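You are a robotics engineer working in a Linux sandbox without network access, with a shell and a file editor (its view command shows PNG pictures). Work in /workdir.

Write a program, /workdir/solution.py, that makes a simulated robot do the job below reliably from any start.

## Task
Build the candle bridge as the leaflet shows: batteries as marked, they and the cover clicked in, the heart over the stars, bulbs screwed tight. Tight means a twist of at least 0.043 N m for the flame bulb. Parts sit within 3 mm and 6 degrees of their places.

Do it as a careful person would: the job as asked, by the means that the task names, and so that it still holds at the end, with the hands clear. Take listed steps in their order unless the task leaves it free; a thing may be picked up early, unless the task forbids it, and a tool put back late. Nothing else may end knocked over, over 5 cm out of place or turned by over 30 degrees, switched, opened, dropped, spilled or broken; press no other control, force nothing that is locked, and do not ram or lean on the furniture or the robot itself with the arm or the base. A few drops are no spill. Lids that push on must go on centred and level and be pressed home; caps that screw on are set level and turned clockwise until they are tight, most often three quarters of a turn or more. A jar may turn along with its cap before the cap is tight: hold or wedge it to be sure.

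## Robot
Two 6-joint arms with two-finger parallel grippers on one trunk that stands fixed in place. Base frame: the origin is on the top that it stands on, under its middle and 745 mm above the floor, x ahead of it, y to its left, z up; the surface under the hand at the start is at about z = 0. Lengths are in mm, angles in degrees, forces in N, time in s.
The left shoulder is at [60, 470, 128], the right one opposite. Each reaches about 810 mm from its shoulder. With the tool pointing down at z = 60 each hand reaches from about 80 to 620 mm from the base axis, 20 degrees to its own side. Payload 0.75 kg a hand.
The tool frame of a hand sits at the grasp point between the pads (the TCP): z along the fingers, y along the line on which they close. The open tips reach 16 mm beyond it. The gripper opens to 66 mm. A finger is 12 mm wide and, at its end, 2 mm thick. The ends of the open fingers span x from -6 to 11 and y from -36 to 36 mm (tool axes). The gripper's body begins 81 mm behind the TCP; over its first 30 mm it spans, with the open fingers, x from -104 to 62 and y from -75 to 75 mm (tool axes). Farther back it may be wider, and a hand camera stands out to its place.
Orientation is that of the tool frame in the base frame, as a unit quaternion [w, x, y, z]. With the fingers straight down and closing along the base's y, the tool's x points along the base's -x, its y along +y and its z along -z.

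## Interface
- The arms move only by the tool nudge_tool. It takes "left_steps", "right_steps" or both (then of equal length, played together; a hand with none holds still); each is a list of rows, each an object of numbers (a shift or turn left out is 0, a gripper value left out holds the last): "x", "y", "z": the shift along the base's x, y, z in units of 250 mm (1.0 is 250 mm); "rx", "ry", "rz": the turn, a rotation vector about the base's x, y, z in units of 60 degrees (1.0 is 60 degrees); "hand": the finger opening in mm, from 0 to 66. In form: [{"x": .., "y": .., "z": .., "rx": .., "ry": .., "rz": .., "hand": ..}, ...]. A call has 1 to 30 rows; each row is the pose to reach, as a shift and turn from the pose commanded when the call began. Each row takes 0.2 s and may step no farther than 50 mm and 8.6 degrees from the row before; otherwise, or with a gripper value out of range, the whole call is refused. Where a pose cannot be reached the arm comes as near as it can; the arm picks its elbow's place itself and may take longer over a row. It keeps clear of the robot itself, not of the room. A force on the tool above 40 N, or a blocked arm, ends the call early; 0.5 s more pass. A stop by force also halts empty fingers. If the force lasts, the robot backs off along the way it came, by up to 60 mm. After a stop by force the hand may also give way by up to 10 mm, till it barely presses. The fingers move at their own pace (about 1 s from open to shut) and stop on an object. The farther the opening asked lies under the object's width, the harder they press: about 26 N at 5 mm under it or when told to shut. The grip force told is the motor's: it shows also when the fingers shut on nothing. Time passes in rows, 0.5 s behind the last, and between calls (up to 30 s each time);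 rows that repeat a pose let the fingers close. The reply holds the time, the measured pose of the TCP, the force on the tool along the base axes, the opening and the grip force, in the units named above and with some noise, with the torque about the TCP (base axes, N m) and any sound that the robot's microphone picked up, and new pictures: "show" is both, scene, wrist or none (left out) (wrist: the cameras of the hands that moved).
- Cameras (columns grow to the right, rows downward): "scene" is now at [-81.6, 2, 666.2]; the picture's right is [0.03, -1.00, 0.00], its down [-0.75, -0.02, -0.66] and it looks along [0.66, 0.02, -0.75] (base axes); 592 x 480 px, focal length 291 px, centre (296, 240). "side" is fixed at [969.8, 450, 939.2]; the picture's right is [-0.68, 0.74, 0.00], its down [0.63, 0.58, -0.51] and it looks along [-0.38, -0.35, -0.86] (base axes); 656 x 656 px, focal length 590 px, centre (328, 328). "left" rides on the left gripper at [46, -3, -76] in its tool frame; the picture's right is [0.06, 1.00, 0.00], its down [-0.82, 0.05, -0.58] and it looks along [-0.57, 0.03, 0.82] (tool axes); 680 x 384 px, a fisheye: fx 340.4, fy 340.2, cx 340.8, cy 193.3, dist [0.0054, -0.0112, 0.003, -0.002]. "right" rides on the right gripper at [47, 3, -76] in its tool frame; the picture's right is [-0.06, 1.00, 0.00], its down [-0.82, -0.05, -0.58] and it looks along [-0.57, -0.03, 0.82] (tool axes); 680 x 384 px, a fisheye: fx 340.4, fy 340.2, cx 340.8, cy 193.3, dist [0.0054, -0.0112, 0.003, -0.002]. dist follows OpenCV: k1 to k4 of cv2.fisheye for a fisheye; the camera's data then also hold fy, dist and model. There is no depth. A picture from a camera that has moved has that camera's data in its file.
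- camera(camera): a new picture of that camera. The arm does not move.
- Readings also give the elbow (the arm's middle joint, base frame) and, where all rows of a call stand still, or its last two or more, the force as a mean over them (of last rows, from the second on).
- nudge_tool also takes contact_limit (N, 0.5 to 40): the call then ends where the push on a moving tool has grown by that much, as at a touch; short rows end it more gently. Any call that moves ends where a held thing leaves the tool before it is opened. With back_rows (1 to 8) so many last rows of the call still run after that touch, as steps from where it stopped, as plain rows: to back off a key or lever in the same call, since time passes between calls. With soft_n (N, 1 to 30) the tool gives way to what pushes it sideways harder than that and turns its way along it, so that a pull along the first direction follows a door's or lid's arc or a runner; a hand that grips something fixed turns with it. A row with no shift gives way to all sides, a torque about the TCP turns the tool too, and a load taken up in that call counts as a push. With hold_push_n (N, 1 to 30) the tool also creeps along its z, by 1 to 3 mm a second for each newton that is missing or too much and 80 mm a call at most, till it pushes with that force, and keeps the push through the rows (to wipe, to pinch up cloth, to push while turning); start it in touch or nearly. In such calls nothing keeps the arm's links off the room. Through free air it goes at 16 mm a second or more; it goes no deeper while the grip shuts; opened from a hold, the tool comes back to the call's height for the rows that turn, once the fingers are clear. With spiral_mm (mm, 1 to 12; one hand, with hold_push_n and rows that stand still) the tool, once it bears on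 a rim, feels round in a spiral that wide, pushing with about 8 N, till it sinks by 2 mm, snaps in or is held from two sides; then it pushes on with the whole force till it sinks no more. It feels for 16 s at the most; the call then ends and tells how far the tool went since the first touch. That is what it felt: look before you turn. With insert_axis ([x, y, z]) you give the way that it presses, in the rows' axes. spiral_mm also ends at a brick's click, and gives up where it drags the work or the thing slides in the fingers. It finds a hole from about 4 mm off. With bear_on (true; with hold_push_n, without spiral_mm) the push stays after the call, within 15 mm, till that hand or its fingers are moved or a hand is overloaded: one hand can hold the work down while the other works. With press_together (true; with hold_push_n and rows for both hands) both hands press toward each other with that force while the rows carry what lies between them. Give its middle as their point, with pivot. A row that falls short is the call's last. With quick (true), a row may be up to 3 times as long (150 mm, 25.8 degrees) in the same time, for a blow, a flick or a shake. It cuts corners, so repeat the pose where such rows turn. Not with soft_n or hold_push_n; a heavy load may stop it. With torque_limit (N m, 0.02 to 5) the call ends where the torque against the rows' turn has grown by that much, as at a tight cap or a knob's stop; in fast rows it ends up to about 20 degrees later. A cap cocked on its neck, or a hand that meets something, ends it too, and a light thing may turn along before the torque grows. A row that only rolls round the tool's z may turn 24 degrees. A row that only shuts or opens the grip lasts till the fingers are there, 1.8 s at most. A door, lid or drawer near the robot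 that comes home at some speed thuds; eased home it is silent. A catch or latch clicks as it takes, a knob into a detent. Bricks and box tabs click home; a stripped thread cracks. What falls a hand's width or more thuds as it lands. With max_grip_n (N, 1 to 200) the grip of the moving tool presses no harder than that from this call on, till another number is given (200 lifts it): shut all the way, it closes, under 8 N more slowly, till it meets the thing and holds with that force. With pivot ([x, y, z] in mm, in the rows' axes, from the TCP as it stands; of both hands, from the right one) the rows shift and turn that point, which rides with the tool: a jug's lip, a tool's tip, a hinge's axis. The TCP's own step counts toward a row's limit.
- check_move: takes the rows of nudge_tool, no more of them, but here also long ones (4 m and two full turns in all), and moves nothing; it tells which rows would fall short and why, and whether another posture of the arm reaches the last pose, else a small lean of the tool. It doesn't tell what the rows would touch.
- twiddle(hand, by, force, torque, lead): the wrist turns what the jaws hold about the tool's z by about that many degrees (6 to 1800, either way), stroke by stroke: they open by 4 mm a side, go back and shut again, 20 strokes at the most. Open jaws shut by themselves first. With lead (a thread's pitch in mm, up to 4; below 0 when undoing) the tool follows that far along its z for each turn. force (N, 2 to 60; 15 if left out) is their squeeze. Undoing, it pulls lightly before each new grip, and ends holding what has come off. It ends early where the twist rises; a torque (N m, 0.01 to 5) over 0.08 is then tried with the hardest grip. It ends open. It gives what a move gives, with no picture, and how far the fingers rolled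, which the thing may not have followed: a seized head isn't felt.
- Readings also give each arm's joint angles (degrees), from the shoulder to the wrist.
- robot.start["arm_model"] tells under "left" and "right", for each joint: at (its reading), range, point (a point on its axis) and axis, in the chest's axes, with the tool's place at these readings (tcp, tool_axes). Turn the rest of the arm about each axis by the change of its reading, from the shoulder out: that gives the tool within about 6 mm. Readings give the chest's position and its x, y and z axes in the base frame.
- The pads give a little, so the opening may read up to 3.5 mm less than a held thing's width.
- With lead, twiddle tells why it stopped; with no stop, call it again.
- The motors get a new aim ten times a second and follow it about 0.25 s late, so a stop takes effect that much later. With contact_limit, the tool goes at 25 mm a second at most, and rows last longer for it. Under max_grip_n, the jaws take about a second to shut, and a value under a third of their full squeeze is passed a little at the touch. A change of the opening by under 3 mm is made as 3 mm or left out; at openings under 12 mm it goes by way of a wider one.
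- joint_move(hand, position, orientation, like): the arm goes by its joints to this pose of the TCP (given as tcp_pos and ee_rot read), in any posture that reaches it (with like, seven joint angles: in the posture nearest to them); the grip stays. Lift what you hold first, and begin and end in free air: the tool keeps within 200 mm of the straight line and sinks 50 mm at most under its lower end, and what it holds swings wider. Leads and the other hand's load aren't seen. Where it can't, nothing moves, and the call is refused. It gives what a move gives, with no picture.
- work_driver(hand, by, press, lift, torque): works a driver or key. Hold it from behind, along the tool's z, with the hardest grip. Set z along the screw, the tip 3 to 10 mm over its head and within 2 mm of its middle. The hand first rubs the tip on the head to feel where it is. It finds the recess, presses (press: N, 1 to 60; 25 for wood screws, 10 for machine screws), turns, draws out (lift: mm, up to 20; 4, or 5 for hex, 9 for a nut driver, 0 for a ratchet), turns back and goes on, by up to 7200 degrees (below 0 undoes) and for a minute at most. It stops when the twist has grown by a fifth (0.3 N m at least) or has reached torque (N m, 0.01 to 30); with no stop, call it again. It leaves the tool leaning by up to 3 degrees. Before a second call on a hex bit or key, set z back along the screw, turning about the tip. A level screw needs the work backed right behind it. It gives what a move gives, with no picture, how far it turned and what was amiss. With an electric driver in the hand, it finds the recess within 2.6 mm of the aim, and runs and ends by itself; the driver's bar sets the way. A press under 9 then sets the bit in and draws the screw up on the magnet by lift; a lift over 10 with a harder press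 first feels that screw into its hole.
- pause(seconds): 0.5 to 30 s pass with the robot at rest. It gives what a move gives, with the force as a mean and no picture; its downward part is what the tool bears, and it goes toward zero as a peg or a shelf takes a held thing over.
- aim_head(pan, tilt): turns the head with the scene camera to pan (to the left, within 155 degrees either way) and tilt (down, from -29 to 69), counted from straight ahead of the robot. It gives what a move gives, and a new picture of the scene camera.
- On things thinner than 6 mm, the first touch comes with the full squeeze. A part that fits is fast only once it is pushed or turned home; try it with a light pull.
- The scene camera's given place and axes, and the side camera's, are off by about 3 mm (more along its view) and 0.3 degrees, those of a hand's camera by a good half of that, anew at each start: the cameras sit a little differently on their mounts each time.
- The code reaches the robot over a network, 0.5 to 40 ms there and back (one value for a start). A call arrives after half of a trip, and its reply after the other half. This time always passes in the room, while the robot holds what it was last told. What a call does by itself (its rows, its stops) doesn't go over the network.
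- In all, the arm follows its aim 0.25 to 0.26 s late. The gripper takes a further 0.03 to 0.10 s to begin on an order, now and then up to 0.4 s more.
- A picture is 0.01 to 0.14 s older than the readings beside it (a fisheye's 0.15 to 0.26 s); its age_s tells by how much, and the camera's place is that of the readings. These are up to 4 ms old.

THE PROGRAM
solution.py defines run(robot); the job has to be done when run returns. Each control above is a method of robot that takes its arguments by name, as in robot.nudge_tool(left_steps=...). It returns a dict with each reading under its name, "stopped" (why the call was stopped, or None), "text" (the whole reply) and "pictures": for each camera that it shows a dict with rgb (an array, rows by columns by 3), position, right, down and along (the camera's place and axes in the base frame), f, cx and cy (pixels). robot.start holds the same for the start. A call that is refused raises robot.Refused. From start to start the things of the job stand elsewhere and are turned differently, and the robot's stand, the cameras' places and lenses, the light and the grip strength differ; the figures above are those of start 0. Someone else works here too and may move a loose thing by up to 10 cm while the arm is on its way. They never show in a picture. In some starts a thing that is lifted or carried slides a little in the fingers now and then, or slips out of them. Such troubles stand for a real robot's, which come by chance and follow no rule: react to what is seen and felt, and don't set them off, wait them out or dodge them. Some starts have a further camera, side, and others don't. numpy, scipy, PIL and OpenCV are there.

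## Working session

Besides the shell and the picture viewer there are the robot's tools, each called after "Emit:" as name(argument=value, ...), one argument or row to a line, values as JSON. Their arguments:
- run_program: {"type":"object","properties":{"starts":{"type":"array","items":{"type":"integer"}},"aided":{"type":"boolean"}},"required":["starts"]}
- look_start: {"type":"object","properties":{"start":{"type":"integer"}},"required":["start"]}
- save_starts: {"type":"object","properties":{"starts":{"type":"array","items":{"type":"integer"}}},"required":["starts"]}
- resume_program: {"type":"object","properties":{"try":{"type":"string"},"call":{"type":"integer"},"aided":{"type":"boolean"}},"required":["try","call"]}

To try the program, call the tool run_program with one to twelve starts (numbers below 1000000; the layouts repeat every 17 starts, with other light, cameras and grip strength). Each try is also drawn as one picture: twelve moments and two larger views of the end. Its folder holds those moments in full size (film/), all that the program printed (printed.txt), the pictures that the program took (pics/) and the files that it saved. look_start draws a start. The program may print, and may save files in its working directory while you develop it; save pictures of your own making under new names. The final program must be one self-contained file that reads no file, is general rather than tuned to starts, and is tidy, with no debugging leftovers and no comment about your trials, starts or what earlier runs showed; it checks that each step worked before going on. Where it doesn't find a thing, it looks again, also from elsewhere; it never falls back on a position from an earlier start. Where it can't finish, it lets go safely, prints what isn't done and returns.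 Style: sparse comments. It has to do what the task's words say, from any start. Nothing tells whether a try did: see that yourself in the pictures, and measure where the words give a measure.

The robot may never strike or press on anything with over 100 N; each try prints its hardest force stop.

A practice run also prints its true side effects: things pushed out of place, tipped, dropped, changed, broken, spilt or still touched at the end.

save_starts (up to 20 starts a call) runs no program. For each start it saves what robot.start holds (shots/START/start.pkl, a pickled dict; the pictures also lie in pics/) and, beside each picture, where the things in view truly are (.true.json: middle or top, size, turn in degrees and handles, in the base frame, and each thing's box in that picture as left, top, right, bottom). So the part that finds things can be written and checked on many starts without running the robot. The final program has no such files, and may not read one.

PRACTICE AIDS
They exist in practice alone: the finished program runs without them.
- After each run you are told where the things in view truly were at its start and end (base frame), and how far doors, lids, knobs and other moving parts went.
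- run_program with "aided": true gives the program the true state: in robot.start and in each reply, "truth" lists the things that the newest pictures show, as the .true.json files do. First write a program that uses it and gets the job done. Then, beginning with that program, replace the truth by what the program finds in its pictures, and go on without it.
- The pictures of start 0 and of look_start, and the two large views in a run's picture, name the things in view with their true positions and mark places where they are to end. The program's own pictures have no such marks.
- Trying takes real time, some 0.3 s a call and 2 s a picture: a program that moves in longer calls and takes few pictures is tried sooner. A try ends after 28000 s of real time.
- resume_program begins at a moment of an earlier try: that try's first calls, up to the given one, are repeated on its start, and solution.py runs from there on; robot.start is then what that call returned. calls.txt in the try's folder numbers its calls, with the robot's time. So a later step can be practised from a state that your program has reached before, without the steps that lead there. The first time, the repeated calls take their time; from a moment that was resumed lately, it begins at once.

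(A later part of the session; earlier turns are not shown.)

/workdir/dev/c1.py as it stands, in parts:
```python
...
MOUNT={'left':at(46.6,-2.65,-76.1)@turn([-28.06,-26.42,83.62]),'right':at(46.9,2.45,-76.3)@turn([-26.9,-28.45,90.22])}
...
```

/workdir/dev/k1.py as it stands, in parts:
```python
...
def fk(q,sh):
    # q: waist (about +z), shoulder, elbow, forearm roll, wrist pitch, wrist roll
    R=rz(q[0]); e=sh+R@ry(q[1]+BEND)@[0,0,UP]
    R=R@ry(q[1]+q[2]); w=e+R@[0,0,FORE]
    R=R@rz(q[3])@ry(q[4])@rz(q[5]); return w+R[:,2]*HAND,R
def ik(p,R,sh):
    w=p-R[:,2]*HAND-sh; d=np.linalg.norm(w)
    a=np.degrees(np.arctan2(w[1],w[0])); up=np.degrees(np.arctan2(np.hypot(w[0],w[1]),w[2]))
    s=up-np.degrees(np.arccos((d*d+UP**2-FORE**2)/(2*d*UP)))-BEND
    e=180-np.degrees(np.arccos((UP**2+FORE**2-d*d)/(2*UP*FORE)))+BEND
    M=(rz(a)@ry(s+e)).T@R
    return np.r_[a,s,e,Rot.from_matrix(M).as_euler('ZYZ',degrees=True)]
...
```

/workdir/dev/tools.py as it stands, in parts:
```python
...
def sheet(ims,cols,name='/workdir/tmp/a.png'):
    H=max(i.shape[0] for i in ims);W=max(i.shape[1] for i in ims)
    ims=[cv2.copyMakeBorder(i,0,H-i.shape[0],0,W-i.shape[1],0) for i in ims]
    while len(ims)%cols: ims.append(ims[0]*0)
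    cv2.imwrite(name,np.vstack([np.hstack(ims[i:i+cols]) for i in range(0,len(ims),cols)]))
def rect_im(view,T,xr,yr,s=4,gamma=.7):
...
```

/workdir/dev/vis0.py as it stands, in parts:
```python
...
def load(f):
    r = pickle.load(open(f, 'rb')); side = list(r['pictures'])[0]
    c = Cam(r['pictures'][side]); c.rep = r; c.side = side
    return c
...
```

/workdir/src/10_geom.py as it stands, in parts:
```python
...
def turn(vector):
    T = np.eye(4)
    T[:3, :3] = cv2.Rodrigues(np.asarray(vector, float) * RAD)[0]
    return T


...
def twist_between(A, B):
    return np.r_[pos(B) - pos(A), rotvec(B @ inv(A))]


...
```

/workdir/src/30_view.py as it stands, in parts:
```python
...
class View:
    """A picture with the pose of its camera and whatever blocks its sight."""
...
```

```bash
cd /workdir; cat dev/k1.py dev/k2.py dev/base0.py dev/logger.py dev/lg.py dev/tools.py dev/c1.py dev/mont.py
```

```text
import sys; sys.path.insert(0,'dev')
from vis0 import *
import re
UP,FORE,HAND,BEND=305.94,300.,199.7,np.degrees(np.arctan2(60,300))
def fk(q,sh):
    # q: waist (about +z), shoulder, elbow, forearm roll, wrist pitch, wrist roll
    R=rz(q[0]); e=sh+R@ry(q[1]+BEND)@[0,0,UP]
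    R=R@ry(q[1]+q[2]); w=e+R@[0,0,FORE]
    R=R@rz(q[3])@ry(q[4])@rz(q[5]); return w+R[:,2]*HAND,R
def ik(p,R,sh):
    w=p-R[:,2]*HAND-sh; d=np.linalg.norm(w)
    a=np.degrees(np.arctan2(w[1],w[0])); up=np.degrees(np.arctan2(np.hypot(w[0],w[1]),w[2]))
    s=up-np.degrees(np.arccos((d*d+UP**2-FORE**2)/(2*d*UP)))-BEND
    e=180-np.degrees(np.arccos((UP**2+FORE**2-d*d)/(2*UP*FORE)))+BEND
    M=(rz(a)@ry(s+e)).T@R
    return np.r_[a,s,e,Rot.from_matrix(M).as_euler('ZYZ',degrees=True)]
if __name__=='__main__':
    for n in ('v00','v03','v07','v18','v23','v26','v31'):
        c=load('runs/004_start13/'+n+'.pkl'); r=c.rep; s=c.side; sh=np.array([60,470 if s=='left' else -470,0])+r['chest position']
        p,R=np.array(r[s+'_tcp_pos']),quat(r[s+'_ee_rot'])
        print(s,ik(p,R,sh),np.array(r[s+'_joint angles']),R.T@(c.p-p),rv(R.T@c.R))
    for s in range(4):
        st=pickle.load(open(f'shots/{s}/start.pkl','rb'))
        for side in ('left','right'):
            c=Cam(st['pictures'][side]);p,R=np.array(st[side+'_tcp_pos']),quat(st[side+'_ee_rot']); print(s,side,R.T@(c.p-p),rv(R.T@c.R),c.f,c.c, np.linalg.norm(np.array(st['arm_model'][side]['tcp'])-st['arm_model'][side]['point'][5]),st['arm_model'][side]['point'][1],st['chest position'])
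import sys; sys.path.insert(0,'dev')
from lg import *; from k1 import *
def jac(q):
    p,R=fk(q,np.zeros(3)); J=np.zeros((6,6))
    for j in range(6):
        d=np.zeros(6); d[j]=1e-3; p2,R2=fk(q+d,np.zeros(3)); J[:3,j]=(p2-p)/1e-3; J[3:,j]=rv(R2@R.T)/1e-3
    return J
def qread(r,side):
    q=np.array(r[side+'_joint angles'])[[0,1,3,4,5,6]]
    return q*[-1,1,1,-1,1,-1] if side=='left' else q
def plot(series,name,W=320,H=260):
    ims=[]
    for title,x,y,col in series:
        im=np.full((H,W,3),255,np.uint8); x0,x1,y0,y1=x.min(),x.max(),y.min(),y.max()
        X=lambda v:int(30+(v-x0)/(x1-x0+1e-9)*(W-40)); Y=lambda v:int(H-25-(v-y0)/(y1-y0+1e-9)*(H-45))
        cv2.line(im,(X(x0),Y(0)),(X(x1),Y(0)),(200,200,200)); cv2.line(im,(X(0),Y(y0)),(X(0),Y(y1)),(200,200,200))
        for a,b,c in zip(x,y,col): cv2.circle(im,(X(a),Y(b)),2,[(255,0,0),(0,0,255),(0,160,0),(0,0,0),(200,0,200),(0,180,200)][int(c)%6],-1)
        cv2.putText(im,'%s x[%.2f,%.2f] y[%.2f,%.2f]'%(title,x0,x1,y0,y1),(2,12),0,.38,(0,0,0)); cv2.rectangle(im,(0,0),(W-1,H-1),0); ims.append(im)
    while len(ims)%6: ims.append(ims[0]*0)
    cv2.imwrite(name,np.vstack([np.hstack(ims[i:i+6]) for i in range(0,len(ims),6)]))
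if __name__=='__main__':
    rows=[]
    for k_,d in enumerate(('005_start2','005_start3','005_start15')):
        L=readlog('runs/'+d); seen=False; last={}; prevc={}
        for n,k,r in L:
            if n=='joint_move': seen=True
            if n=='nudge_tool': rep=r; rowsk=k
            if n=='note:cmd' and seen:
                s=k['side']; sh=np.array([60,470 if s=='left' else -470,128.])
                qc=ik(k['p'],k['R'],sh); q=qread(rep,s); J=jac(q)
                st=rowsk[s+'_steps']; a=st[-5] if len(st)>4 else {x:0 for x in st[0]}; b=st[-1]
                p0=k['p']+250*np.array([a[x]-b[x] for x in 'xyz']); R0=mat(60*np.array([a[x] for x in('rx','ry','rz')]))@mat(60*np.array([b[x] for x in('rx','ry','rz')])).T@k['R']
                v=qc-ik(p0,R0,sh)
                tau=-(J[:3].T@np.array(rep[s+'_mean force'])*57.3/1000+J[3:].T@np.array(rep[s+'_torque']))
                rows.append((k_,s=='left',qc,q,tau,v))
    K=np.array([r[0] for r in rows]);S=np.array([r[1] for r in rows]);QC,Q,T,V=[np.array([r[i] for r in rows]) for i in (2,3,4,5)]
    lag=QC-Q
    ser=[('lag~tau %d'%j,T[:,j],lag[:,j],K) for j in range(6)]+[('lag~v %d'%j,np.clip(V[:,j],-3,3),lag[:,j],K) for j in range(6)]
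    r2=UP*np.sin(np.radians(Q[:,1]+BEND)); r3=FORE*np.sin(np.radians(Q[:,1]+Q[:,2]))
    ser+=[('lag1~r',r2+.5*r3,lag[:,1],V[:,1]>0),('lag2~r3',r3,lag[:,2],V[:,2]>0),('tau1~r',r2+.5*r3,T[:,1],V[:,1]>0),('tau2~r3',r3,T[:,2],V[:,2]>0),('lag4',Q[:,1]+Q[:,2]+Q[:,4],lag[:,4],V[:,4]>0),('lag3',Q[:,3],lag[:,3],V[:,3]>0)]
    plot(ser,'tmp/a.png'); pickle.dump((K,S,QC,Q,T,V),open('tmp/lag.pkl','wb'))
import numpy as np, cv2, pickle
from scipy.spatial.transform import Rotation as Rot
np.set_printoptions(precision=1, suppress=True, linewidth=200)
DOWN = np.diag([-1., 1., -1.])
def rz(a): return Rot.from_euler('z', a, degrees=True).as_matrix()
def ry(a): return Rot.from_euler('y', a, degrees=True).as_matrix()
def rx(a): return Rot.from_euler('x', a, degrees=True).as_matrix()
def quat(q): return Rot.from_quat([q[1], q[2], q[3], q[0]]).as_matrix()
def rv(R): return Rot.from_matrix(R).as_rotvec(degrees=True)
def mat(v): return Rot.from_rotvec(v, degrees=True).as_matrix()
def ori(yaw, tilt=0, az=None):
    az = yaw if az is None else az
    return rz(az) @ ry(-tilt) @ rz(yaw - az) @ DOWN
class Arm:
    def __init__(s, robot, side):
        s.r, s.side = robot, side
        s.read(robot.start)
        s.cp, s.cR = s.p.copy(), s.R.copy()
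    def read(s, rep):
        s.rep = rep
        s.p = np.array(rep[s.side + '_tcp_pos'], float)
        s.R = quat(rep[s.side + '_ee_rot'])
        s.f = np.array(rep[s.side + '_wrist_force'])
        s.o = rep[s.side + '_opening']
    def go(s, p=None, R=None, hand=None, step=40, turn=8, hold=0, **kw):
        p = s.cp if p is None else np.array(p, float)
        R = s.cR if R is None else R
        while True:
            d, w = p - s.cp, rv(R @ s.cR.T)
            n = max(1, int(np.ceil(max(np.linalg.norm(d) / step, np.linalg.norm(w) / turn))))
            m = min(n, 30 - hold)
            rows = []
            for i in list(range(1, m + 1)) + [m] * hold:
                a, b = d * i / n / 250, w * i / n / 60
                row = dict(x=a[0], y=a[1], z=a[2], rx=b[0], ry=b[1], rz=b[2])
                if hand is not None: row['hand'] = hand
                rows.append({k: float(v) for k, v in row.items()})
            rep = s.r.nudge_tool(**{s.side + '_steps': rows}, **kw)
            s.cp = s.cp + d * m / n; s.cR = mat(w * m / n) @ s.cR
            s.read(rep)
            print(s.side, 'cmd', s.cp, 'err', s.p - s.cp, rv(s.R @ s.cR.T), 'f', s.f, 'o', s.o, 'q', np.array(rep[s.side + '_joint angles']), rep['stopped'])
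            if m == n or rep['stopped']: return rep
    def pic(s, name=None):
        rep = s.r.camera(camera=s.side)
        if name: pickle.dump(rep, open(name + '.pkl', 'wb'))
        return rep

import pickle as _pk, time as _tm
class _Logged:
    def __init__(s, robot):
        s._r = robot; s.start = robot.start; s.Refused = robot.Refused; s._f = open('log.pkl', 'wb'); s.n = 0
        _pk.dump(('start', {}, robot.start), s._f)
    def note(s, tag, **k):
        _pk.dump(('note:' + tag, k, None), s._f); s._f.flush()
    def __getattr__(s, name):
        fn = getattr(s._r, name)
        def call(**k):
            rep = fn(**k); s.n += 1
            _pk.dump((name, k, rep), s._f); s._f.flush()
            return rep
        return call
import pickle
def readlog(d):
    out=[]
    with open(d+'/log.pkl','rb') as f:
        while True:
            try: out.append(pickle.load(f))
            except Exception: return out
import sys,glob,pickle,json,time
sys.path.insert(0,'/workdir/dev')
from lg import readlog
for _f in sorted(glob.glob('/workdir/src/*.py')): exec(compile(open(_f).read(),_f,'exec'))
np.set_printoptions(precision=2,suppress=True,linewidth=220)
COL=[(0,0,255),(255,255,255),(255,0,255),(255,128,0),(0,255,255),(0,255,0),(255,255,0)]
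def draw(view,items,s=1,gamma=.75,text=None,block=False):
    im=(255*(view.rgb[:,:,::-1]/255.)**gamma).astype(np.uint8)
    if block:
        g=np.stack(np.meshgrid(np.arange(im.shape[1]*1.),np.arange(im.shape[0]*1.)),-1)[::2,::2]
        m=view.clear(view.rays(g.reshape(-1,2))@view.pose[:3,:3]*200).reshape(g.shape[:2]).astype(np.uint8)
        cs,_=cv2.findContours(m,cv2.RETR_LIST,cv2.CHAIN_APPROX_NONE); cv2.drawContours(im,[c*2 for c in cs],-1,(0,255,0),1)
    if s!=1: im=cv2.resize(im,None,fx=s,fy=s,interpolation=cv2.INTER_CUBIC)
    for it in items:
        if isinstance(it,Fit): shape,T=it.shape,inv(it.camera)@it.pose
        else: shape,T=it[0],inv(view.pose)@it[1]
        p,o,k=shape.edges(pos(inv(T))); q=carry(T,p); ok=view.clear(q)
        for u,kk in zip(view.pixels(q[ok]),k[ok]): cv2.circle(im,tuple(int(v) for v in np.round(((u+.5)*s-.5)*8)),8,(0,255,0) if isinstance(it,Fit) else COL[kk],-1,cv2.LINE_AA,3)
    if text: cv2.putText(im,text,(3,14),0,.5,(0,0,0),3); cv2.putText(im,text,(3,14),0,.5,(255,255,255),1)
    return im
def sheet(ims,cols,name='/workdir/tmp/a.png'):
    H=max(i.shape[0] for i in ims);W=max(i.shape[1] for i in ims)
    ims=[cv2.copyMakeBorder(i,0,H-i.shape[0],0,W-i.shape[1],0) for i in ims]
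    while len(ims)%cols: ims.append(ims[0]*0)
    cv2.imwrite(name,np.vstack([np.hstack(ims[i:i+cols]) for i in range(0,len(ims),cols)]))
def rect_im(view,T,xr,yr,s=4,gamma=.7):
    x,y=np.meshgrid(np.arange(xr[0],xr[1],1/s),np.arange(yr[1],yr[0],-1/s))
    uv=view.project(carry(T,np.stack([x,y,0*x],-1))).astype(np.float32)
    im=np.clip(cv2.remap(view.rgb[:,:,::-1].copy(),uv[...,0],uv[...,1],cv2.INTER_CUBIC),0,255); im=(255*(im/255.)**gamma).astype(np.uint8)
    st=5 if s>=6 else 10
    for v in range(int(np.ceil(xr[0]/st)*st),int(xr[1]),st):
        a=int((v-xr[0])*s); cv2.line(im,(a,0),(a,6),(0,255,0))
        if v%(2*st)==0: cv2.putText(im,str(v),(a-8,18),0,.35,(0,255,0))
    for v in range(int(np.ceil(yr[0]/st)*st),int(yr[1]),st):
        a=int((yr[1]-v)*s); cv2.line(im,(0,a),(6,a),(0,255,0)); cv2.putText(im,str(v),(8,a+3),0,.35,(0,255,0))
    return im
from tools import *
MOUNT={'left':at(46.6,-2.65,-76.1)@turn([-28.06,-26.42,83.62]),'right':at(46.9,2.45,-76.3)@turn([-26.9,-28.45,90.22])}
def handview(pic,side,opening=66):
    v=View(pic); v.blocker=Shape().add(finger_solids(opening),inv(MOUNT[side]))
    tcp=v.pose@inv(MOUNT[side]); v.doubt=lever(pos(v.pose)-pos(tcp))@np.diag([5,5,5,3,3,3.]); return v
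def world(truth):
    s=Shape()
    for t in truth:
        x,y,z=t['centre']; n=t['name']
        if n=='candle plinth': s.add(plinth_shape(),flat(x,y,0,t['yaw']))
        if n=='drip ring': s.add(ring_shape(),flat(x,y,4,0))
        if n=='candle sleeve': s.add(sleeve_shape(),flat(x,y,4,0))
        if n=='blue battery': s.add(cell_shape(),flat(x,y,17,t['yaw']))
        if n=='battery cover': s.add(cover_shape(),flat(x,y,4,t['yaw']))
        if n=='stepped arch': s.add(arch_shape(),flat(x,y,22,t['yaw']))
    return s
if __name__=='__main__':
  for d in sys.argv[1:]:
    L=readlog('runs/'+d); W=world(L[0][2]['truth']); out=[]; ims=[]
    for n,k,r in L:
        if n=='nudge_tool': rep=r
        if n=='camera' and k['camera']!='scene':
            s=k['camera']; v=handview(r['pictures'][s],s,rep[s+'_opening']); t=time.time()
            f=Fit(v,W,np.eye(4),np.zeros((6,0)))
            tr,tt=v.pose@inv(MOUNT[s]),f.camera@inv(MOUNT[s])
            print(s,pos(tr).round(0),twist_between(tr,tt),f.seen,f.matched,round(f.scatter,2),round(time.time()-t,1))
            out.append((s,tr,tt,f.share,f.matched,r['pictures'][s],rep)); ims.append(draw(v,[f],block=True,text=str(len(ims))))
    pickle.dump(out,open('tmp/cal_'+d+'.pkl','wb'))
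    sheet([ims[i] for i in (1,3,9,12,15,20,22,24,28)],3)
import sys,cv2,numpy as np
# usage: mont.py out cols scale files...
out,cols,sc=sys.argv[1],int(sys.argv[2]),float(sys.argv[3])
ims=[]
for f in sys.argv[4:]:
    crop=None
    if ':' in f: f,c=f.split(':'); crop=[int(v) for v in c.split(',')]
    im=cv2.imread(f)
    if crop: im=im[crop[1]:crop[3],crop[0]:crop[2]]
    im=cv2.resize(im,None,fx=sc,fy=sc,interpolation=cv2.INTER_CUBIC if sc>1 else cv2.INTER_AREA)
    cv2.putText(im,f.split('/')[-1][:-4],(3,12),0,0.45,(0,255,0),1)
    ims.append(im)
H=max(i.shape[0] for i in ims);W=max(i.shape[1] for i in ims)
ims=[cv2.copyMakeBorder(i,0,H-i.shape[0],0,W-i.shape[1],0) for i in ims]
while len(ims)%cols: ims.append(ims[0]*0)
cv2.imwrite(out,np.vstack([np.hstack(ims[i:i+cols]) for i in range(0,len(ims),cols)]))
```

View /workdir/start0/pics/000_side.png

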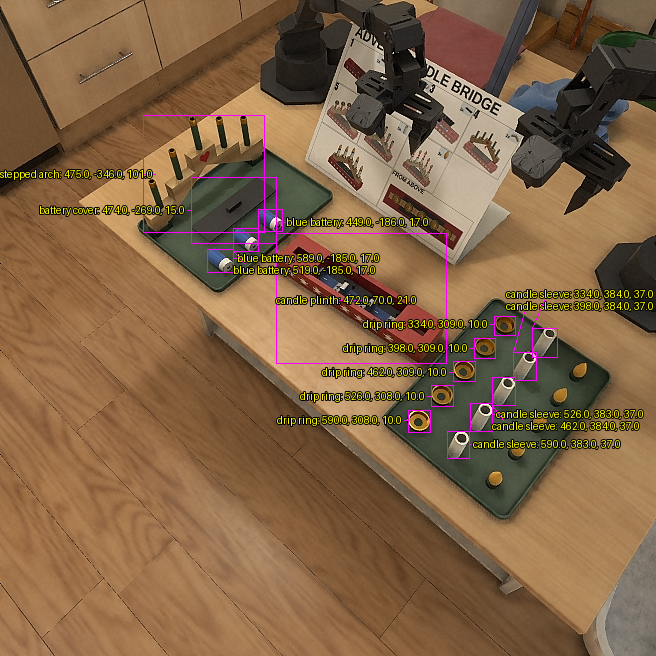

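View /workdir/start0/pics/000_scene.png

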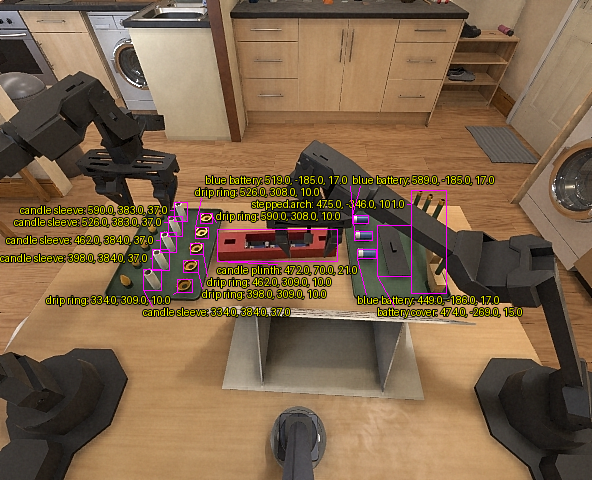

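```bash
cd /workdir; cat shots/0/pics/*scene*.true.json | python3 -c "
import json,sys
d=json.load(sys.stdin)
print(type(d)); 
for t in (d if isinstance(d,list) else d.get('things',d)): print(t)
"; ls shots/0/pics; cat dev/sum.py | head -30; (time python3 dev/c1.py 005_start2 005_start15) > tmp/c1.out 2>&1; tail -65 tmp/c1.out
```

```text
<class 'dict'>
{'name': 'candle plinth', 'centre': [472.0, 70.0, 21.0], 'size': [336.0, 76.0, 42.0], 'yaw': 94.0, 'tilt': 0, 'foot_top_z': [0.0, 42.0], 'box': [217, 229, 337, 261]}
{'name': 'stepped arch', 'centre': [475.0, -346.0, 101.0], 'size': [310.0, 24.0, 193.0], 'yaw': -179.0, 'tilt': 0, 'foot_top_z': [4.0, 197.0], 'box': [411, 190, 446, 293]}
{'name': 'drip ring', 'centre': [590.0, 308.0, 10.0], 'size': [36.0, 36.0, 12.0], 'yaw': 90.0, 'tilt': 0, 'foot_top_z': [4.0, 16.0], 'box': [200, 213, 212, 223]}
{'name': 'candle sleeve', 'centre': [590.0, 383.0, 37.0], 'size': [22.0, 22.0, 65.0], 'yaw': 90.0, 'tilt': 0, 'foot_top_z': [4.0, 69.0], 'box': [174, 202, 187, 221]}
{'name': 'drip ring', 'centre': [526.0, 308.0, 10.0], 'size': [36.0, 36.0, 12.0], 'yaw': 90.0, 'tilt': 0, 'foot_top_z': [4.0, 16.0], 'box': [195, 227, 208, 238]}
{'name': 'candle sleeve', 'centre': [526.0, 383.0, 37.0], 'size': [22.0, 22.0, 65.0], 'yaw': 90.0, 'tilt': 0, 'foot_top_z': [4.0, 69.0], 'box': [168, 216, 182, 236]}
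{'name': 'drip ring', 'centre': [462.0, 309.0, 10.0], 'size': [36.0, 36.0, 12.0], 'yaw': 90.0, 'tilt': 0, 'foot_top_z': [4.0, 16.0], 'box': [190, 243, 203, 254]}
{'name': 'candle sleeve', 'centre': [462.0, 384.0, 37.0], 'size': [22.0, 22.0, 65.0], 'yaw': 90.0, 'tilt': 0, 'foot_top_z': [4.0, 69.0], 'box': [160, 232, 176, 252]}
{'name': 'drip ring', 'centre': [398.0, 309.0, 10.0], 'size': [36.0, 36.0, 12.0], 'yaw': 90.0, 'tilt': 0, 'foot_top_z': [4.0, 16.0], 'box': [183, 260, 198, 272]}
{'name': 'candle sleeve', 'centre': [398.0, 384.0, 37.0], 'size': [22.0, 22.0, 65.0], 'yaw': 90.0, 'tilt': 0, 'foot_top_z': [4.0, 69.0], 'box': [152, 249, 169, 270]}
{'name': 'drip ring', 'centre': [334.0, 309.0, 10.0], 'size': [36.0, 36.0, 12.0], 'yaw': 90.0, 'tilt': 0, 'foot_top_z': [4.0, 16.0], 'box': [177, 279, 192, 292]}
{'name': 'candle sleeve', 'centre': [334.0, 384.0, 37.0], 'size': [22.0, 22.0, 65.0], 'yaw': 90.0, 'tilt': 0, 'foot_top_z': [4.0, 69.0], 'box': [143, 269, 161, 290]}
{'name': 'blue battery', 'centre': [589.0, -185.0, 17.0], 'size': [50.0, 26.0, 26.0], 'yaw': 91.0, 'tilt': 5, 'foot_top_z': [3.0, 31.0], 'box': [352, 215, 368, 223]}
{'name': 'blue battery', 'centre': [519.0, -185.0, 17.0], 'size': [50.0, 26.0, 26.0], 'yaw': 91.0, 'tilt': 5, 'foot_top_z': [3.0, 31.0], 'box': [354, 231, 372, 240]}
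{'name': 'blue battery', 'centre': [449.0, -186.0, 17.0], 'size': [50.0, 26.0, 26.0], 'yaw': 91.0, 'tilt': 5, 'foot_top_z': [3.0, 31.0], 'box': [357, 249, 376, 258]}
{'name': 'battery cover', 'centre': [474.0, -269.0, 15.0], 'size': [190.0, 60.0, 21.0], 'yaw': -179.0, 'tilt': 0, 'foot_top_z': [4.0, 25.0], 'box': [377, 225, 411, 276]}
000_left.json
000_left.png
000_left.true.json
000_right.json
000_right.png
000_right.true.json
000_scene.json
000_scene.png
000_scene.true.json
000_side.json
000_side.png
000_side.true.json
import json,glob,pickle,numpy as np,cv2
np.set_printoptions(suppress=True)
for s in range(17):
    th={}
    for f in glob.glob(f'shots/{s}/pics/*.true.json'):
        for t in json.load(open(f))['things']:
            th[(t['name'],tuple(t['centre']))]=t
    st=pickle.load(open(f'shots/{s}/start.pkl','rb'))
    print('---',s,list(st['pictures']),st['left_tcp_pos'],st['right_tcp_pos'],st['head pan, tilt'],st['pictures']['scene']['position'],st['pictures']['scene']['f'], st['pictures']['left']['f'])
    names={}
    for (n,c),t in sorted(th.items()): names.setdefault(n,[]).append(t)
    for n,l in names.items(): print('  ',n,l[0]['size'],[ (t['centre'],t['yaw']) for t in l] if len(l)<4 else [l[0]['centre'],l[-1]['centre'],len(l)])
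ims=[]
for s in range(17):
    st=pickle.load(open(f'shots/{s}/start.pkl','rb'))
    ims.append(cv2.resize(st['pictures']['scene']['rgb'][130:400,60:540,::-1],(480,270)))
ims.append(ims[0]*0)
cv2.imwrite('tmp/all_scene.png',np.vstack([np.hstack(ims[i*3:i*3+3]) for i in range(6)]))
left [420. 100. 160.] [ 3.69  0.9   0.21  3.1  -1.56  0.37] 725 571 0.5 0.5
left [439. 119. 105.] [ 3.55  0.84  0.04  3.16 -1.48 -0.26] 449 350 0.48 0.5
left [401. 150. 211.] [ 3.85  0.08  0.67  3.41 -1.33  0.55] 843 722 0.48 0.5
left [456. 161. 121.] [ 1.14 -0.22  0.39  3.59 -1.28  0.22] 328 323 0.25 0.4
left [439. 161. 103.] [ 1.04 -0.47  0.37  3.63 -1.41 -0.08] 262 256 0.26 0.4
left [418.  63. 142.] [ 2.68 -0.62 -1.08  3.   -2.13  0.28] 520 380 0.39 0.5
left [398. 138. 114.] [ 2.91 -0.92 -0.05  3.46 -1.76 -0.09] 530 414 0.38 0.4
left [380. 198. 188.] [ 2.55  0.22 -0.23  3.42 -1.54  0.16] 661 507 0.45 0.4
left [419. 299. 140.] [ 2.6   0.37  0.03  4.26  0.13 -0.9 ] 264 213 0.38 0.4
left [351. 389. 144.] [ 3.79  2.31  2.58  3.77  0.53 -0.94] 722 642 0.45 0.5
left [446. 389. 144.] [ 2.97  0.79  2.04  3.82  0.74 -0.72] 581 510 0.45 0.4
left [547. 388. 143.] [ 1.77 -0.33  0.85  3.81  0.75 -0.08] 294 260 0.39 0.4
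left [450. 320. 118.] [ 3.2   2.59  0.63  3.51 -0.17 -0.87] 520 425 0.36 0.4
left [450. 468. 139.] [ 0.2   0.07  1.4   3.67  1.08 -0.93] 617 482 0.42 0.4
left [323. 401. 244.] [3.08 2.91 2.59 3.95 0.32 0.19] 794 660 0.38 0.5
right [ 420. -152.  193.] [ 2.49 -0.95  2.61 -1.35  0.87  0.36] 864 682 0.54 0.5
right [ 429. -102.  141.] [ 1.61 -1.83  2.23 -1.5   0.16  0.75] 403 356 0.29 0.5
right [428. -42. 102.] [ 1.03 -1.99  1.83 -1.65  0.19  0.68] 718 533 0.5 0.5
right [428. -21.  97.] [ 0.33 -1.74  1.   -1.6   0.15  0.79] 1066 685 0.5 0.5
right [400. -62. 118.] [ 1.93 -4.59  3.65 -0.13  1.12  1.64] 332 201 0.49 0.4
right [ 420. -170.  115.] [ 1.21 -0.36  1.22 -1.06  0.57  0.67] 412 286 0.48 0.4
right [ 447. -171.  122.] [ 1.05  2.3   1.28 -1.07  0.43  0.47] 468 267 0.39 0.5
right [ 422. -170.  233.] [ 0.55 -1.46  0.56 -0.99  0.1   0.23] 840 585 0.5 0.5
right [ 403. -257.  248.] [ 0.88 -0.8   0.64 -1.04  0.32  0.35] 860 683 0.58 0.5
right [ 401. -202.  234.] [ 1.35 -0.2   1.21 -1.26  0.18  0.24] 593 456 0.58 0.5
right [401. -70. 153.] [-0.44 -2.37  1.94 -1.57  0.62  1.09] 1027 645 0.52 0.5
right [401. -70. 153.] [-0.47 -2.4   1.42 -1.48  0.51  1.11] 1025 629 0.51 0.5
right [401. -70. 153.] [-0.84 -2.38  1.69 -1.5   0.45  1.12] 1027 658 0.51 0.5
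left [399. 131. 132.] [ 2.35 -0.1   1.41  3.27 -1.31  0.03] 119 114 0.33 0.4
left [419. 102. 162.] [3.05 6.55 1.94 0.61 2.92 1.46] 657 495 0.49 0.5
left [440. 122. 105.] [2.86 5.73 2.05 0.47 3.09 1.73] 458 343 0.53 0.4
left [402. 151. 211.] [2.91 5.92 2.35 0.55 3.39 1.38] 862 691 0.45 0.5
left [458. 161. 126.] [0.88 4.62 2.21 0.47 3.01 1.7 ] 404 343 0.34 0.4
left [438. 162. 103.] [0.67 5.02 1.95 0.49 2.93 1.82] 307 252 0.31 0.4
left [418.  64. 142.] [ 3.44  6.97 -0.04  0.42  2.97  1.48] 485 335 0.47 0.4
left [400. 140. 113.] [1.76 3.74 2.12 0.93 3.02 2.15] 473 351 0.49 0.5
left [380. 198. 188.] [0.66 2.42 4.89 1.07 3.37 1.98] 699 518 0.48 0.4
left [419. 300. 141.] [-1.59  3.05  1.57 -0.28  2.79  2.19] 301 241 0.46 0.4
left [350. 390. 144.] [ 0.89  0.11  0.84 -0.91  3.07  2.17] 713 562 0.43 0.4
left [446. 391. 144.] [ 1.69  0.07  1.11 -0.9   3.37  2.03] 642 541 0.43 0.4
left [547. 390. 141.] [ 1.63  0.74  0.34 -1.23  3.22  1.84] 351 306 0.44 0.4
left [449. 323. 118.] [ 1.54  3.83  0.1  -0.83  3.19  2.14] 510 417 0.39 0.4
left [448. 470. 137.] [-0.2  -2.37  0.72 -1.38  2.61  1.97] 827 629 0.45 0.5
left [321. 403. 245.] [ 0.18  0.16  1.11 -0.98  2.89  1.62] 820 622 0.44 0.5
right [ 421. -151.  196.] [ 1.31  0.03 -1.7   0.84  0.9  -4.07] 833 602 0.42 0.5
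right [ 428. -102.  143.] [ 0.79  0.11  0.9   0.39  1.5  -4.33] 438 381 0.37 0.4
right [428. -41. 101.] [ 1.26  0.41  0.09  0.72  1.74 -4.15] 678 546 0.44 0.5
right [428. -19.  97.] [ 1.9   0.57  1.22  0.63  2.41 -4.03] 1007 706 0.51 0.4
right [400. -60. 120.] [ 3.92 -4.21 -3.3   2.5   1.3  -3.25] 285 185 0.41 0.4
right [ 418. -170.  115.] [ 0.74  2.15 -3.7   0.91  0.45 -4.35] 349 265 0.43 0.4
right [ 446. -171.  122.] [ 3.08 -2.27 -1.65  0.94  1.26 -4.22] 422 252 0.48 0.4
right [ 422. -169.  232.] [ 2.28 -2.42 -1.62  0.8   1.02 -4.  ] 853 615 0.41 0.5
right [ 402. -258.  251.] [ 2.95 -1.99 -2.73  1.03  1.11 -3.93] 940 781 0.49 0.5
right [ 399. -202.  234.] [ 1.77 -4.2  -2.78  0.94  1.21 -4.07] 580 412 0.49 0.4
right [399. -69. 154.] [ 2.12  0.62  2.98  0.69  3.17 -3.7 ] 1055 698 0.51 0.5
right [398. -69. 154.] [ 2.69  0.47  3.27  0.74  3.44 -3.72] 1053 683 0.47 0.5
right [399. -70. 155.] [ 2.36  0.55  2.71  0.73  3.31 -3.72] 1054 685 0.48 0.5
left [399. 130. 130.] [1.05 1.78 3.06 2.08 3.21 2.5 ] 118 116 0.36 0.4

real	0m32.496s
user	0m42.377s
sys	0m0.719s
```

```bash
cd /workdir; cat > dev/c2.py <<'E'
from tools import *
from c1 import MOUNT
import k1,k2
from scipy.optimize import least_squares
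def FK(q,s):
    p,R=k1.fk(q,np.array([60,470 if s=='left' else -470,128.])); T=at(*p); T[:3,:3]=R; return T
for name,use in (('off',[0]),('off+mount',[0,1]),('off+mount+sag',[0,1,2]),('off+mount+lag',[0,1,3]),('all',[0,1,2,3])):
  print('==',name)
  for d in ('005_start2','005_start3','005_start15'):
    D=pickle.load(open('tmp/cal_'+d+'.pkl','rb'))
    for s in ('left','right'):
        rows=[]
        for (side,tr,tt,share,m,pic,rep) in D:
            if side!=s: continue
            q=k1.ik(pos(tr),tr[:3,:3],np.array([60,470 if s=='left' else -470,128.])); J=k2.jac(q)
            tau=-(J[:3].T@np.array(rep[s+'_mean force'])*57.3/1000+J[3:].T@np.array(rep[s+'_torque']))
            rows.append((q,tt,tau))
        def res(x):
            r=[]
            for q,tt,tau in rows:
                r2=k1.UP*np.sin(np.radians(q[1]+k1.BEND)); r3=k1.FORE*np.sin(np.radians(q[1]+q[2]))
                dq=x[:6].copy()
                if 2 in use: dq[1]+=x[12]*(r2+.5*r3)/300; dq[2]+=x[13]*r3/300; dq[4]+=x[14]*np.sin(np.radians(q[1]+q[2]+q[4]))
                if 3 in use: dq+=x[15:21]*np.sign(tau)
                T=FK(q+dq,s)
                if 1 in use: T=T@at(*x[6:9])@turn(x[9:12])
                r.append(twist_between(T,tt)/[1,1,1,.3,.3,.3])
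            return np.r_[np.ravel(r),x[:6]/5,x[6:9]/2,x[9:12]/.3,x[12:15]/2,x[15:]/.5]
        o=least_squares(res,np.zeros(21),loss='soft_l1'); r=res(o.x)[:6*len(rows)].reshape(-1,6)*[1,1,1,.3,.3,.3]
        print(d[4:],s,'rms',np.sqrt((r**2).mean(0)),'x',o.x[:6],o.x[6:12] if 1 in use else '',o.x[12:15] if 2 in use else '',o.x[15:] if 3 in use else '')
E
python3 dev/c2.py
```

```text
== off
start2 left rms [1.74 1.21 0.95 0.21 0.25 0.21] x [-1.32  1.19 -1.86  3.5   1.94 -1.47]   
start2 right rms [0.75 2.07 1.3  0.51 0.41 0.38] x [ 0.04  0.66 -1.43 -0.67  1.75 -0.31]   
start3 left rms [0.9  1.01 1.12 0.39 0.22 0.21] x [ 1.19  0.53 -1.16 -2.31  1.95  1.17]   
start3 right rms [0.99 0.87 1.71 0.52 0.41 0.24] x [ 1.97  0.63 -0.44 -4.41 -0.41  1.  ]   
start15 left rms [1.55 1.88 2.51 0.42 0.22 0.2 ] x [ 1.19  1.55 -2.73 -1.65  3.81 -0.54]   
start15 right rms [1.24 2.2  1.81 0.43 0.28 0.3 ] x [-0.67  0.44 -0.53  1.44  0.39  3.51]   
== off+mount
start2 left rms [1.08 1.11 0.78 0.19 0.27 0.21] x [-1.21  0.94 -1.37  3.5   1.61 -1.37] [-1.63 -0.58 -0.66  0.    0.14 -0.  ]  
start2 right rms [0.68 1.48 1.44 0.34 0.33 0.32] x [ 0.15  0.64 -0.68 -0.84  0.95 -0.26] [-0.48 -0.17 -4.22 -0.29  0.27 -0.  ]  
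start3 left rms [0.79 1.   0.99 0.34 0.23 0.21] x [ 1.18  0.4  -1.1  -2.23  1.93  1.15] [-0.56 -0.25  0.69  0.13  0.14  0.  ]  
start3 right rms [0.75 0.84 1.46 0.38 0.37 0.22] x [ 1.88  0.41 -0.13 -4.44 -0.66  0.91] [-1.01  0.86  0.37 -0.17  0.37  0.  ]  
start15 left rms [0.86 1.7  2.11 0.35 0.2  0.2 ] x [ 1.24  1.22 -2.16 -1.62  3.41 -0.48] [-1.81 -0.61 -0.2   0.04  0.29 -0.  ]  
start15 right rms [0.58 0.8  1.22 0.41 0.31 0.29] x [-0.8  -0.12  0.25  1.43  0.17  3.34] [-3.13  0.12  1.2  -0.1   0.04  0.01]  
== off+mount+sag
start2 left rms [1.1  1.09 0.66 0.17 0.24 0.21] x [-1.21  1.39 -0.88  3.5   1.58 -1.37] [-1.4  -0.55 -1.33  0.    0.09 -0.  ] [-0.33 -0.53 -0.53] 
start2 right rms [0.61 1.39 1.42 0.34 0.3  0.34] x [ 0.13  1.26 -1.04 -0.76  0.94 -0.29] [-0.28 -0.38 -3.62 -0.21  0.29 -0.  ] [-0.54  0.29  0.94] 
start3 left rms [0.71 1.   0.68 0.35 0.27 0.21] x [ 1.19  0.9  -1.47 -2.24  1.91  1.16] [-0.45 -0.28  0.35  0.12  0.12  0.  ] [-0.43  0.38  0.35] 
start3 right rms [0.76 0.84 1.41 0.38 0.36 0.22] x [ 1.88  0.33 -0.88 -4.43 -0.68  0.91] [-1.02  0.86  0.39 -0.17  0.38  0.  ] [0.06 0.77 0.09] 
start15 left rms [0.9  1.7  1.16 0.36 0.3  0.2 ] x [ 1.26  2.28 -1.72 -1.65  3.4  -0.46] [-1.58 -0.61  0.02  0.02  0.29 -0.  ] [-0.98 -0.47  0.05] 
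start15 right rms [0.54 0.73 1.16 0.43 0.28 0.3 ] x [-0.83  0.3  -0.68  1.48  0.19  3.32] [-3.05 -0.02  1.51 -0.03  0.04  0.01] [-0.36  0.87  0.67] 
== off+mount+lag
start2 left rms [1.07 1.1  0.65 0.19 0.25 0.21] x [-1.23  1.   -1.54  3.48  1.74 -1.38] [-1.46 -0.42 -0.42 -0.02  0.11 -0.  ]  [-0.03 -0.06  0.12  0.01 -0.07 -0.02]
start2 right rms [0.53 1.34 1.26 0.34 0.35 0.28] x [ 0.17  0.61 -0.67 -0.91  0.99 -0.34] [-0.91  0.06 -3.91 -0.33  0.25 -0.  ]  [-0.08  0.02 -0.09 -0.05  0.13  0.19]
start3 left rms [0.75 0.95 0.92 0.34 0.23 0.2 ] x [ 1.19  0.44 -1.21 -2.23  1.99  1.15] [-0.41 -0.27  0.77  0.13  0.15  0.  ]  [-0.04 -0.05  0.1  -0.04 -0.08  0.  ]
start3 right rms [0.87 0.8  0.9  0.35 0.4  0.23] x [ 1.89  0.45  0.04 -4.48 -0.87  0.92] [-1.13  0.96 -0.58 -0.23  0.38  0.  ]  [ 0.02  0.1  -0.18 -0.09  0.11  0.04]
start15 left rms [0.69 1.7  1.87 0.37 0.24 0.2 ] x [ 1.23  1.25 -2.3  -1.62  3.46 -0.49] [-1.57 -0.5  -0.03  0.06  0.31 -0.  ]  [-0.01 -0.13  0.15 -0.04 -0.06  0.02]
start15 right rms [0.57 0.82 1.2  0.4  0.31 0.27] x [-0.8  -0.1   0.25  1.42  0.16  3.32] [-3.08  0.13  1.09 -0.12  0.04  0.01]  [ 0.01  0.02 -0.02 -0.    0.    0.06]
== all
start2 left rms [1.11 1.07 0.62 0.18 0.22 0.22] x [-1.23  1.34 -0.9   3.48  1.68 -1.38] [-1.34 -0.4  -1.04 -0.02  0.08 -0.  ] [-0.25 -0.62 -0.77] [-0.03 -0.04  0.08  0.03 -0.07 -0.02]
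start2 right rms [0.62 1.33 0.89 0.31 0.35 0.29] x [ 0.13  1.37 -0.71 -0.82  0.94 -0.38] [-0.79 -0.12 -3.38 -0.24  0.27 -0.  ] [-0.67  0.02  1.24] [-0.08  0.08 -0.15 -0.05  0.1   0.2 ]
start3 left rms [0.67 0.97 0.66 0.34 0.26 0.2 ] x [ 1.19  0.89 -1.6  -2.23  1.95  1.15] [-0.32 -0.33  0.37  0.13  0.12  0.  ] [-0.4   0.44  0.21] [-0.04 -0.04  0.07 -0.04 -0.07  0.  ]
start3 right rms [0.93 0.78 0.89 0.34 0.41 0.24] x [ 1.89  0.65 -0.15 -4.47 -0.86  0.91] [-1.09  0.95 -0.56 -0.22  0.38  0.  ] [-0.16  0.16  0.22] [ 0.02  0.11 -0.2  -0.09  0.1   0.04]
start15 left rms [0.8  1.66 1.06 0.37 0.31 0.2 ] x [ 1.25  2.24 -1.82 -1.64  3.39 -0.47] [-1.44 -0.53  0.08  0.02  0.31 -0.  ] [-0.93 -0.41  0.21] [-0.01 -0.06  0.04 -0.03  0.02  0.02]
start15 right rms [0.52 0.77 1.18 0.41 0.27 0.28] x [-0.81  0.41 -0.22  1.46  0.15  3.32] [-2.94 -0.07  1.38 -0.04  0.05  0.01] [-0.45  0.4   0.97] [-0.    0.04 -0.06 -0.01 -0.02  0.07]
```

```bash
cd /workdir; python3 dev/mont.py tmp/a.png 3 0.9 shots/1/pics/000_left.png shots/1/pics/000_right.png shots/1/pics/000_scene.png:0,60,592,444 shots/5/pics/000_left.png shots/5/pics/000_right.png shots/5/pics/000_scene.png:0,60,592,444 shots/9/pics/000_left.png shots/9/pics/000_right.png shots/9/pics/000_scene.png:0,60,592,444; ls shots/*/pics/*side.png | wc -l
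```

```text
17
```

View /workdir/tmp/a.png

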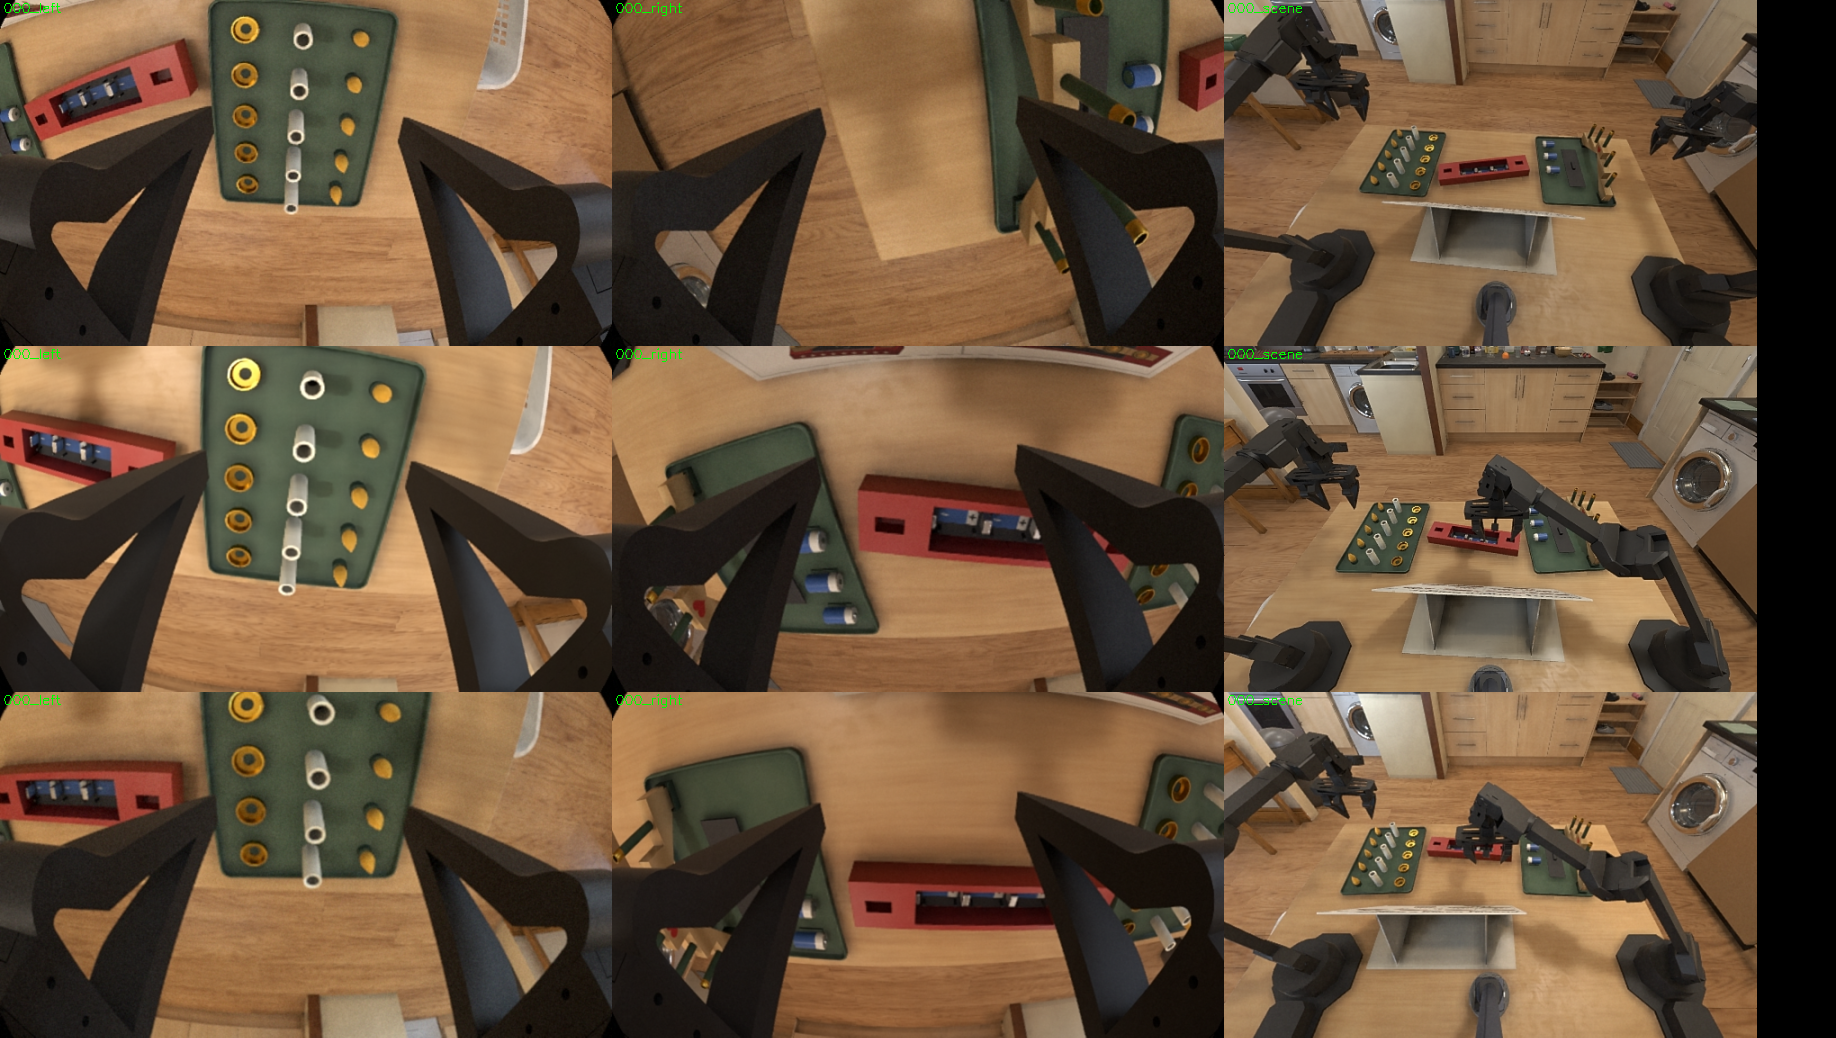

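```bash
cd /workdir; cat > dev/top.py <<'E'
from tools import *
ims=[]
for s in range(17):
    st=pickle.load(open(f'shots/{s}/start.pkl','rb')); v=View(st['pictures']['side'])
    im=rect_im(v,np.eye(4),(150,720),(-450,560),s=.5)
    for x in range(200,720,100): cv2.line(im,(int((x-150)*.5),0),(int((x-150)*.5),600),(255,255,0),1)
    for y in (-200,-100,0,100,200,300): cv2.line(im,(0,int((560-y)*.5)),(600,int((560-y)*.5)),(255,255,0),1)
    cv2.putText(im,str(s),(200,40),0,.8,(0,0,255),2); ims.append(im)
sheet(ims,6)
E
python3 dev/top.py
```

```text
(no output)
```

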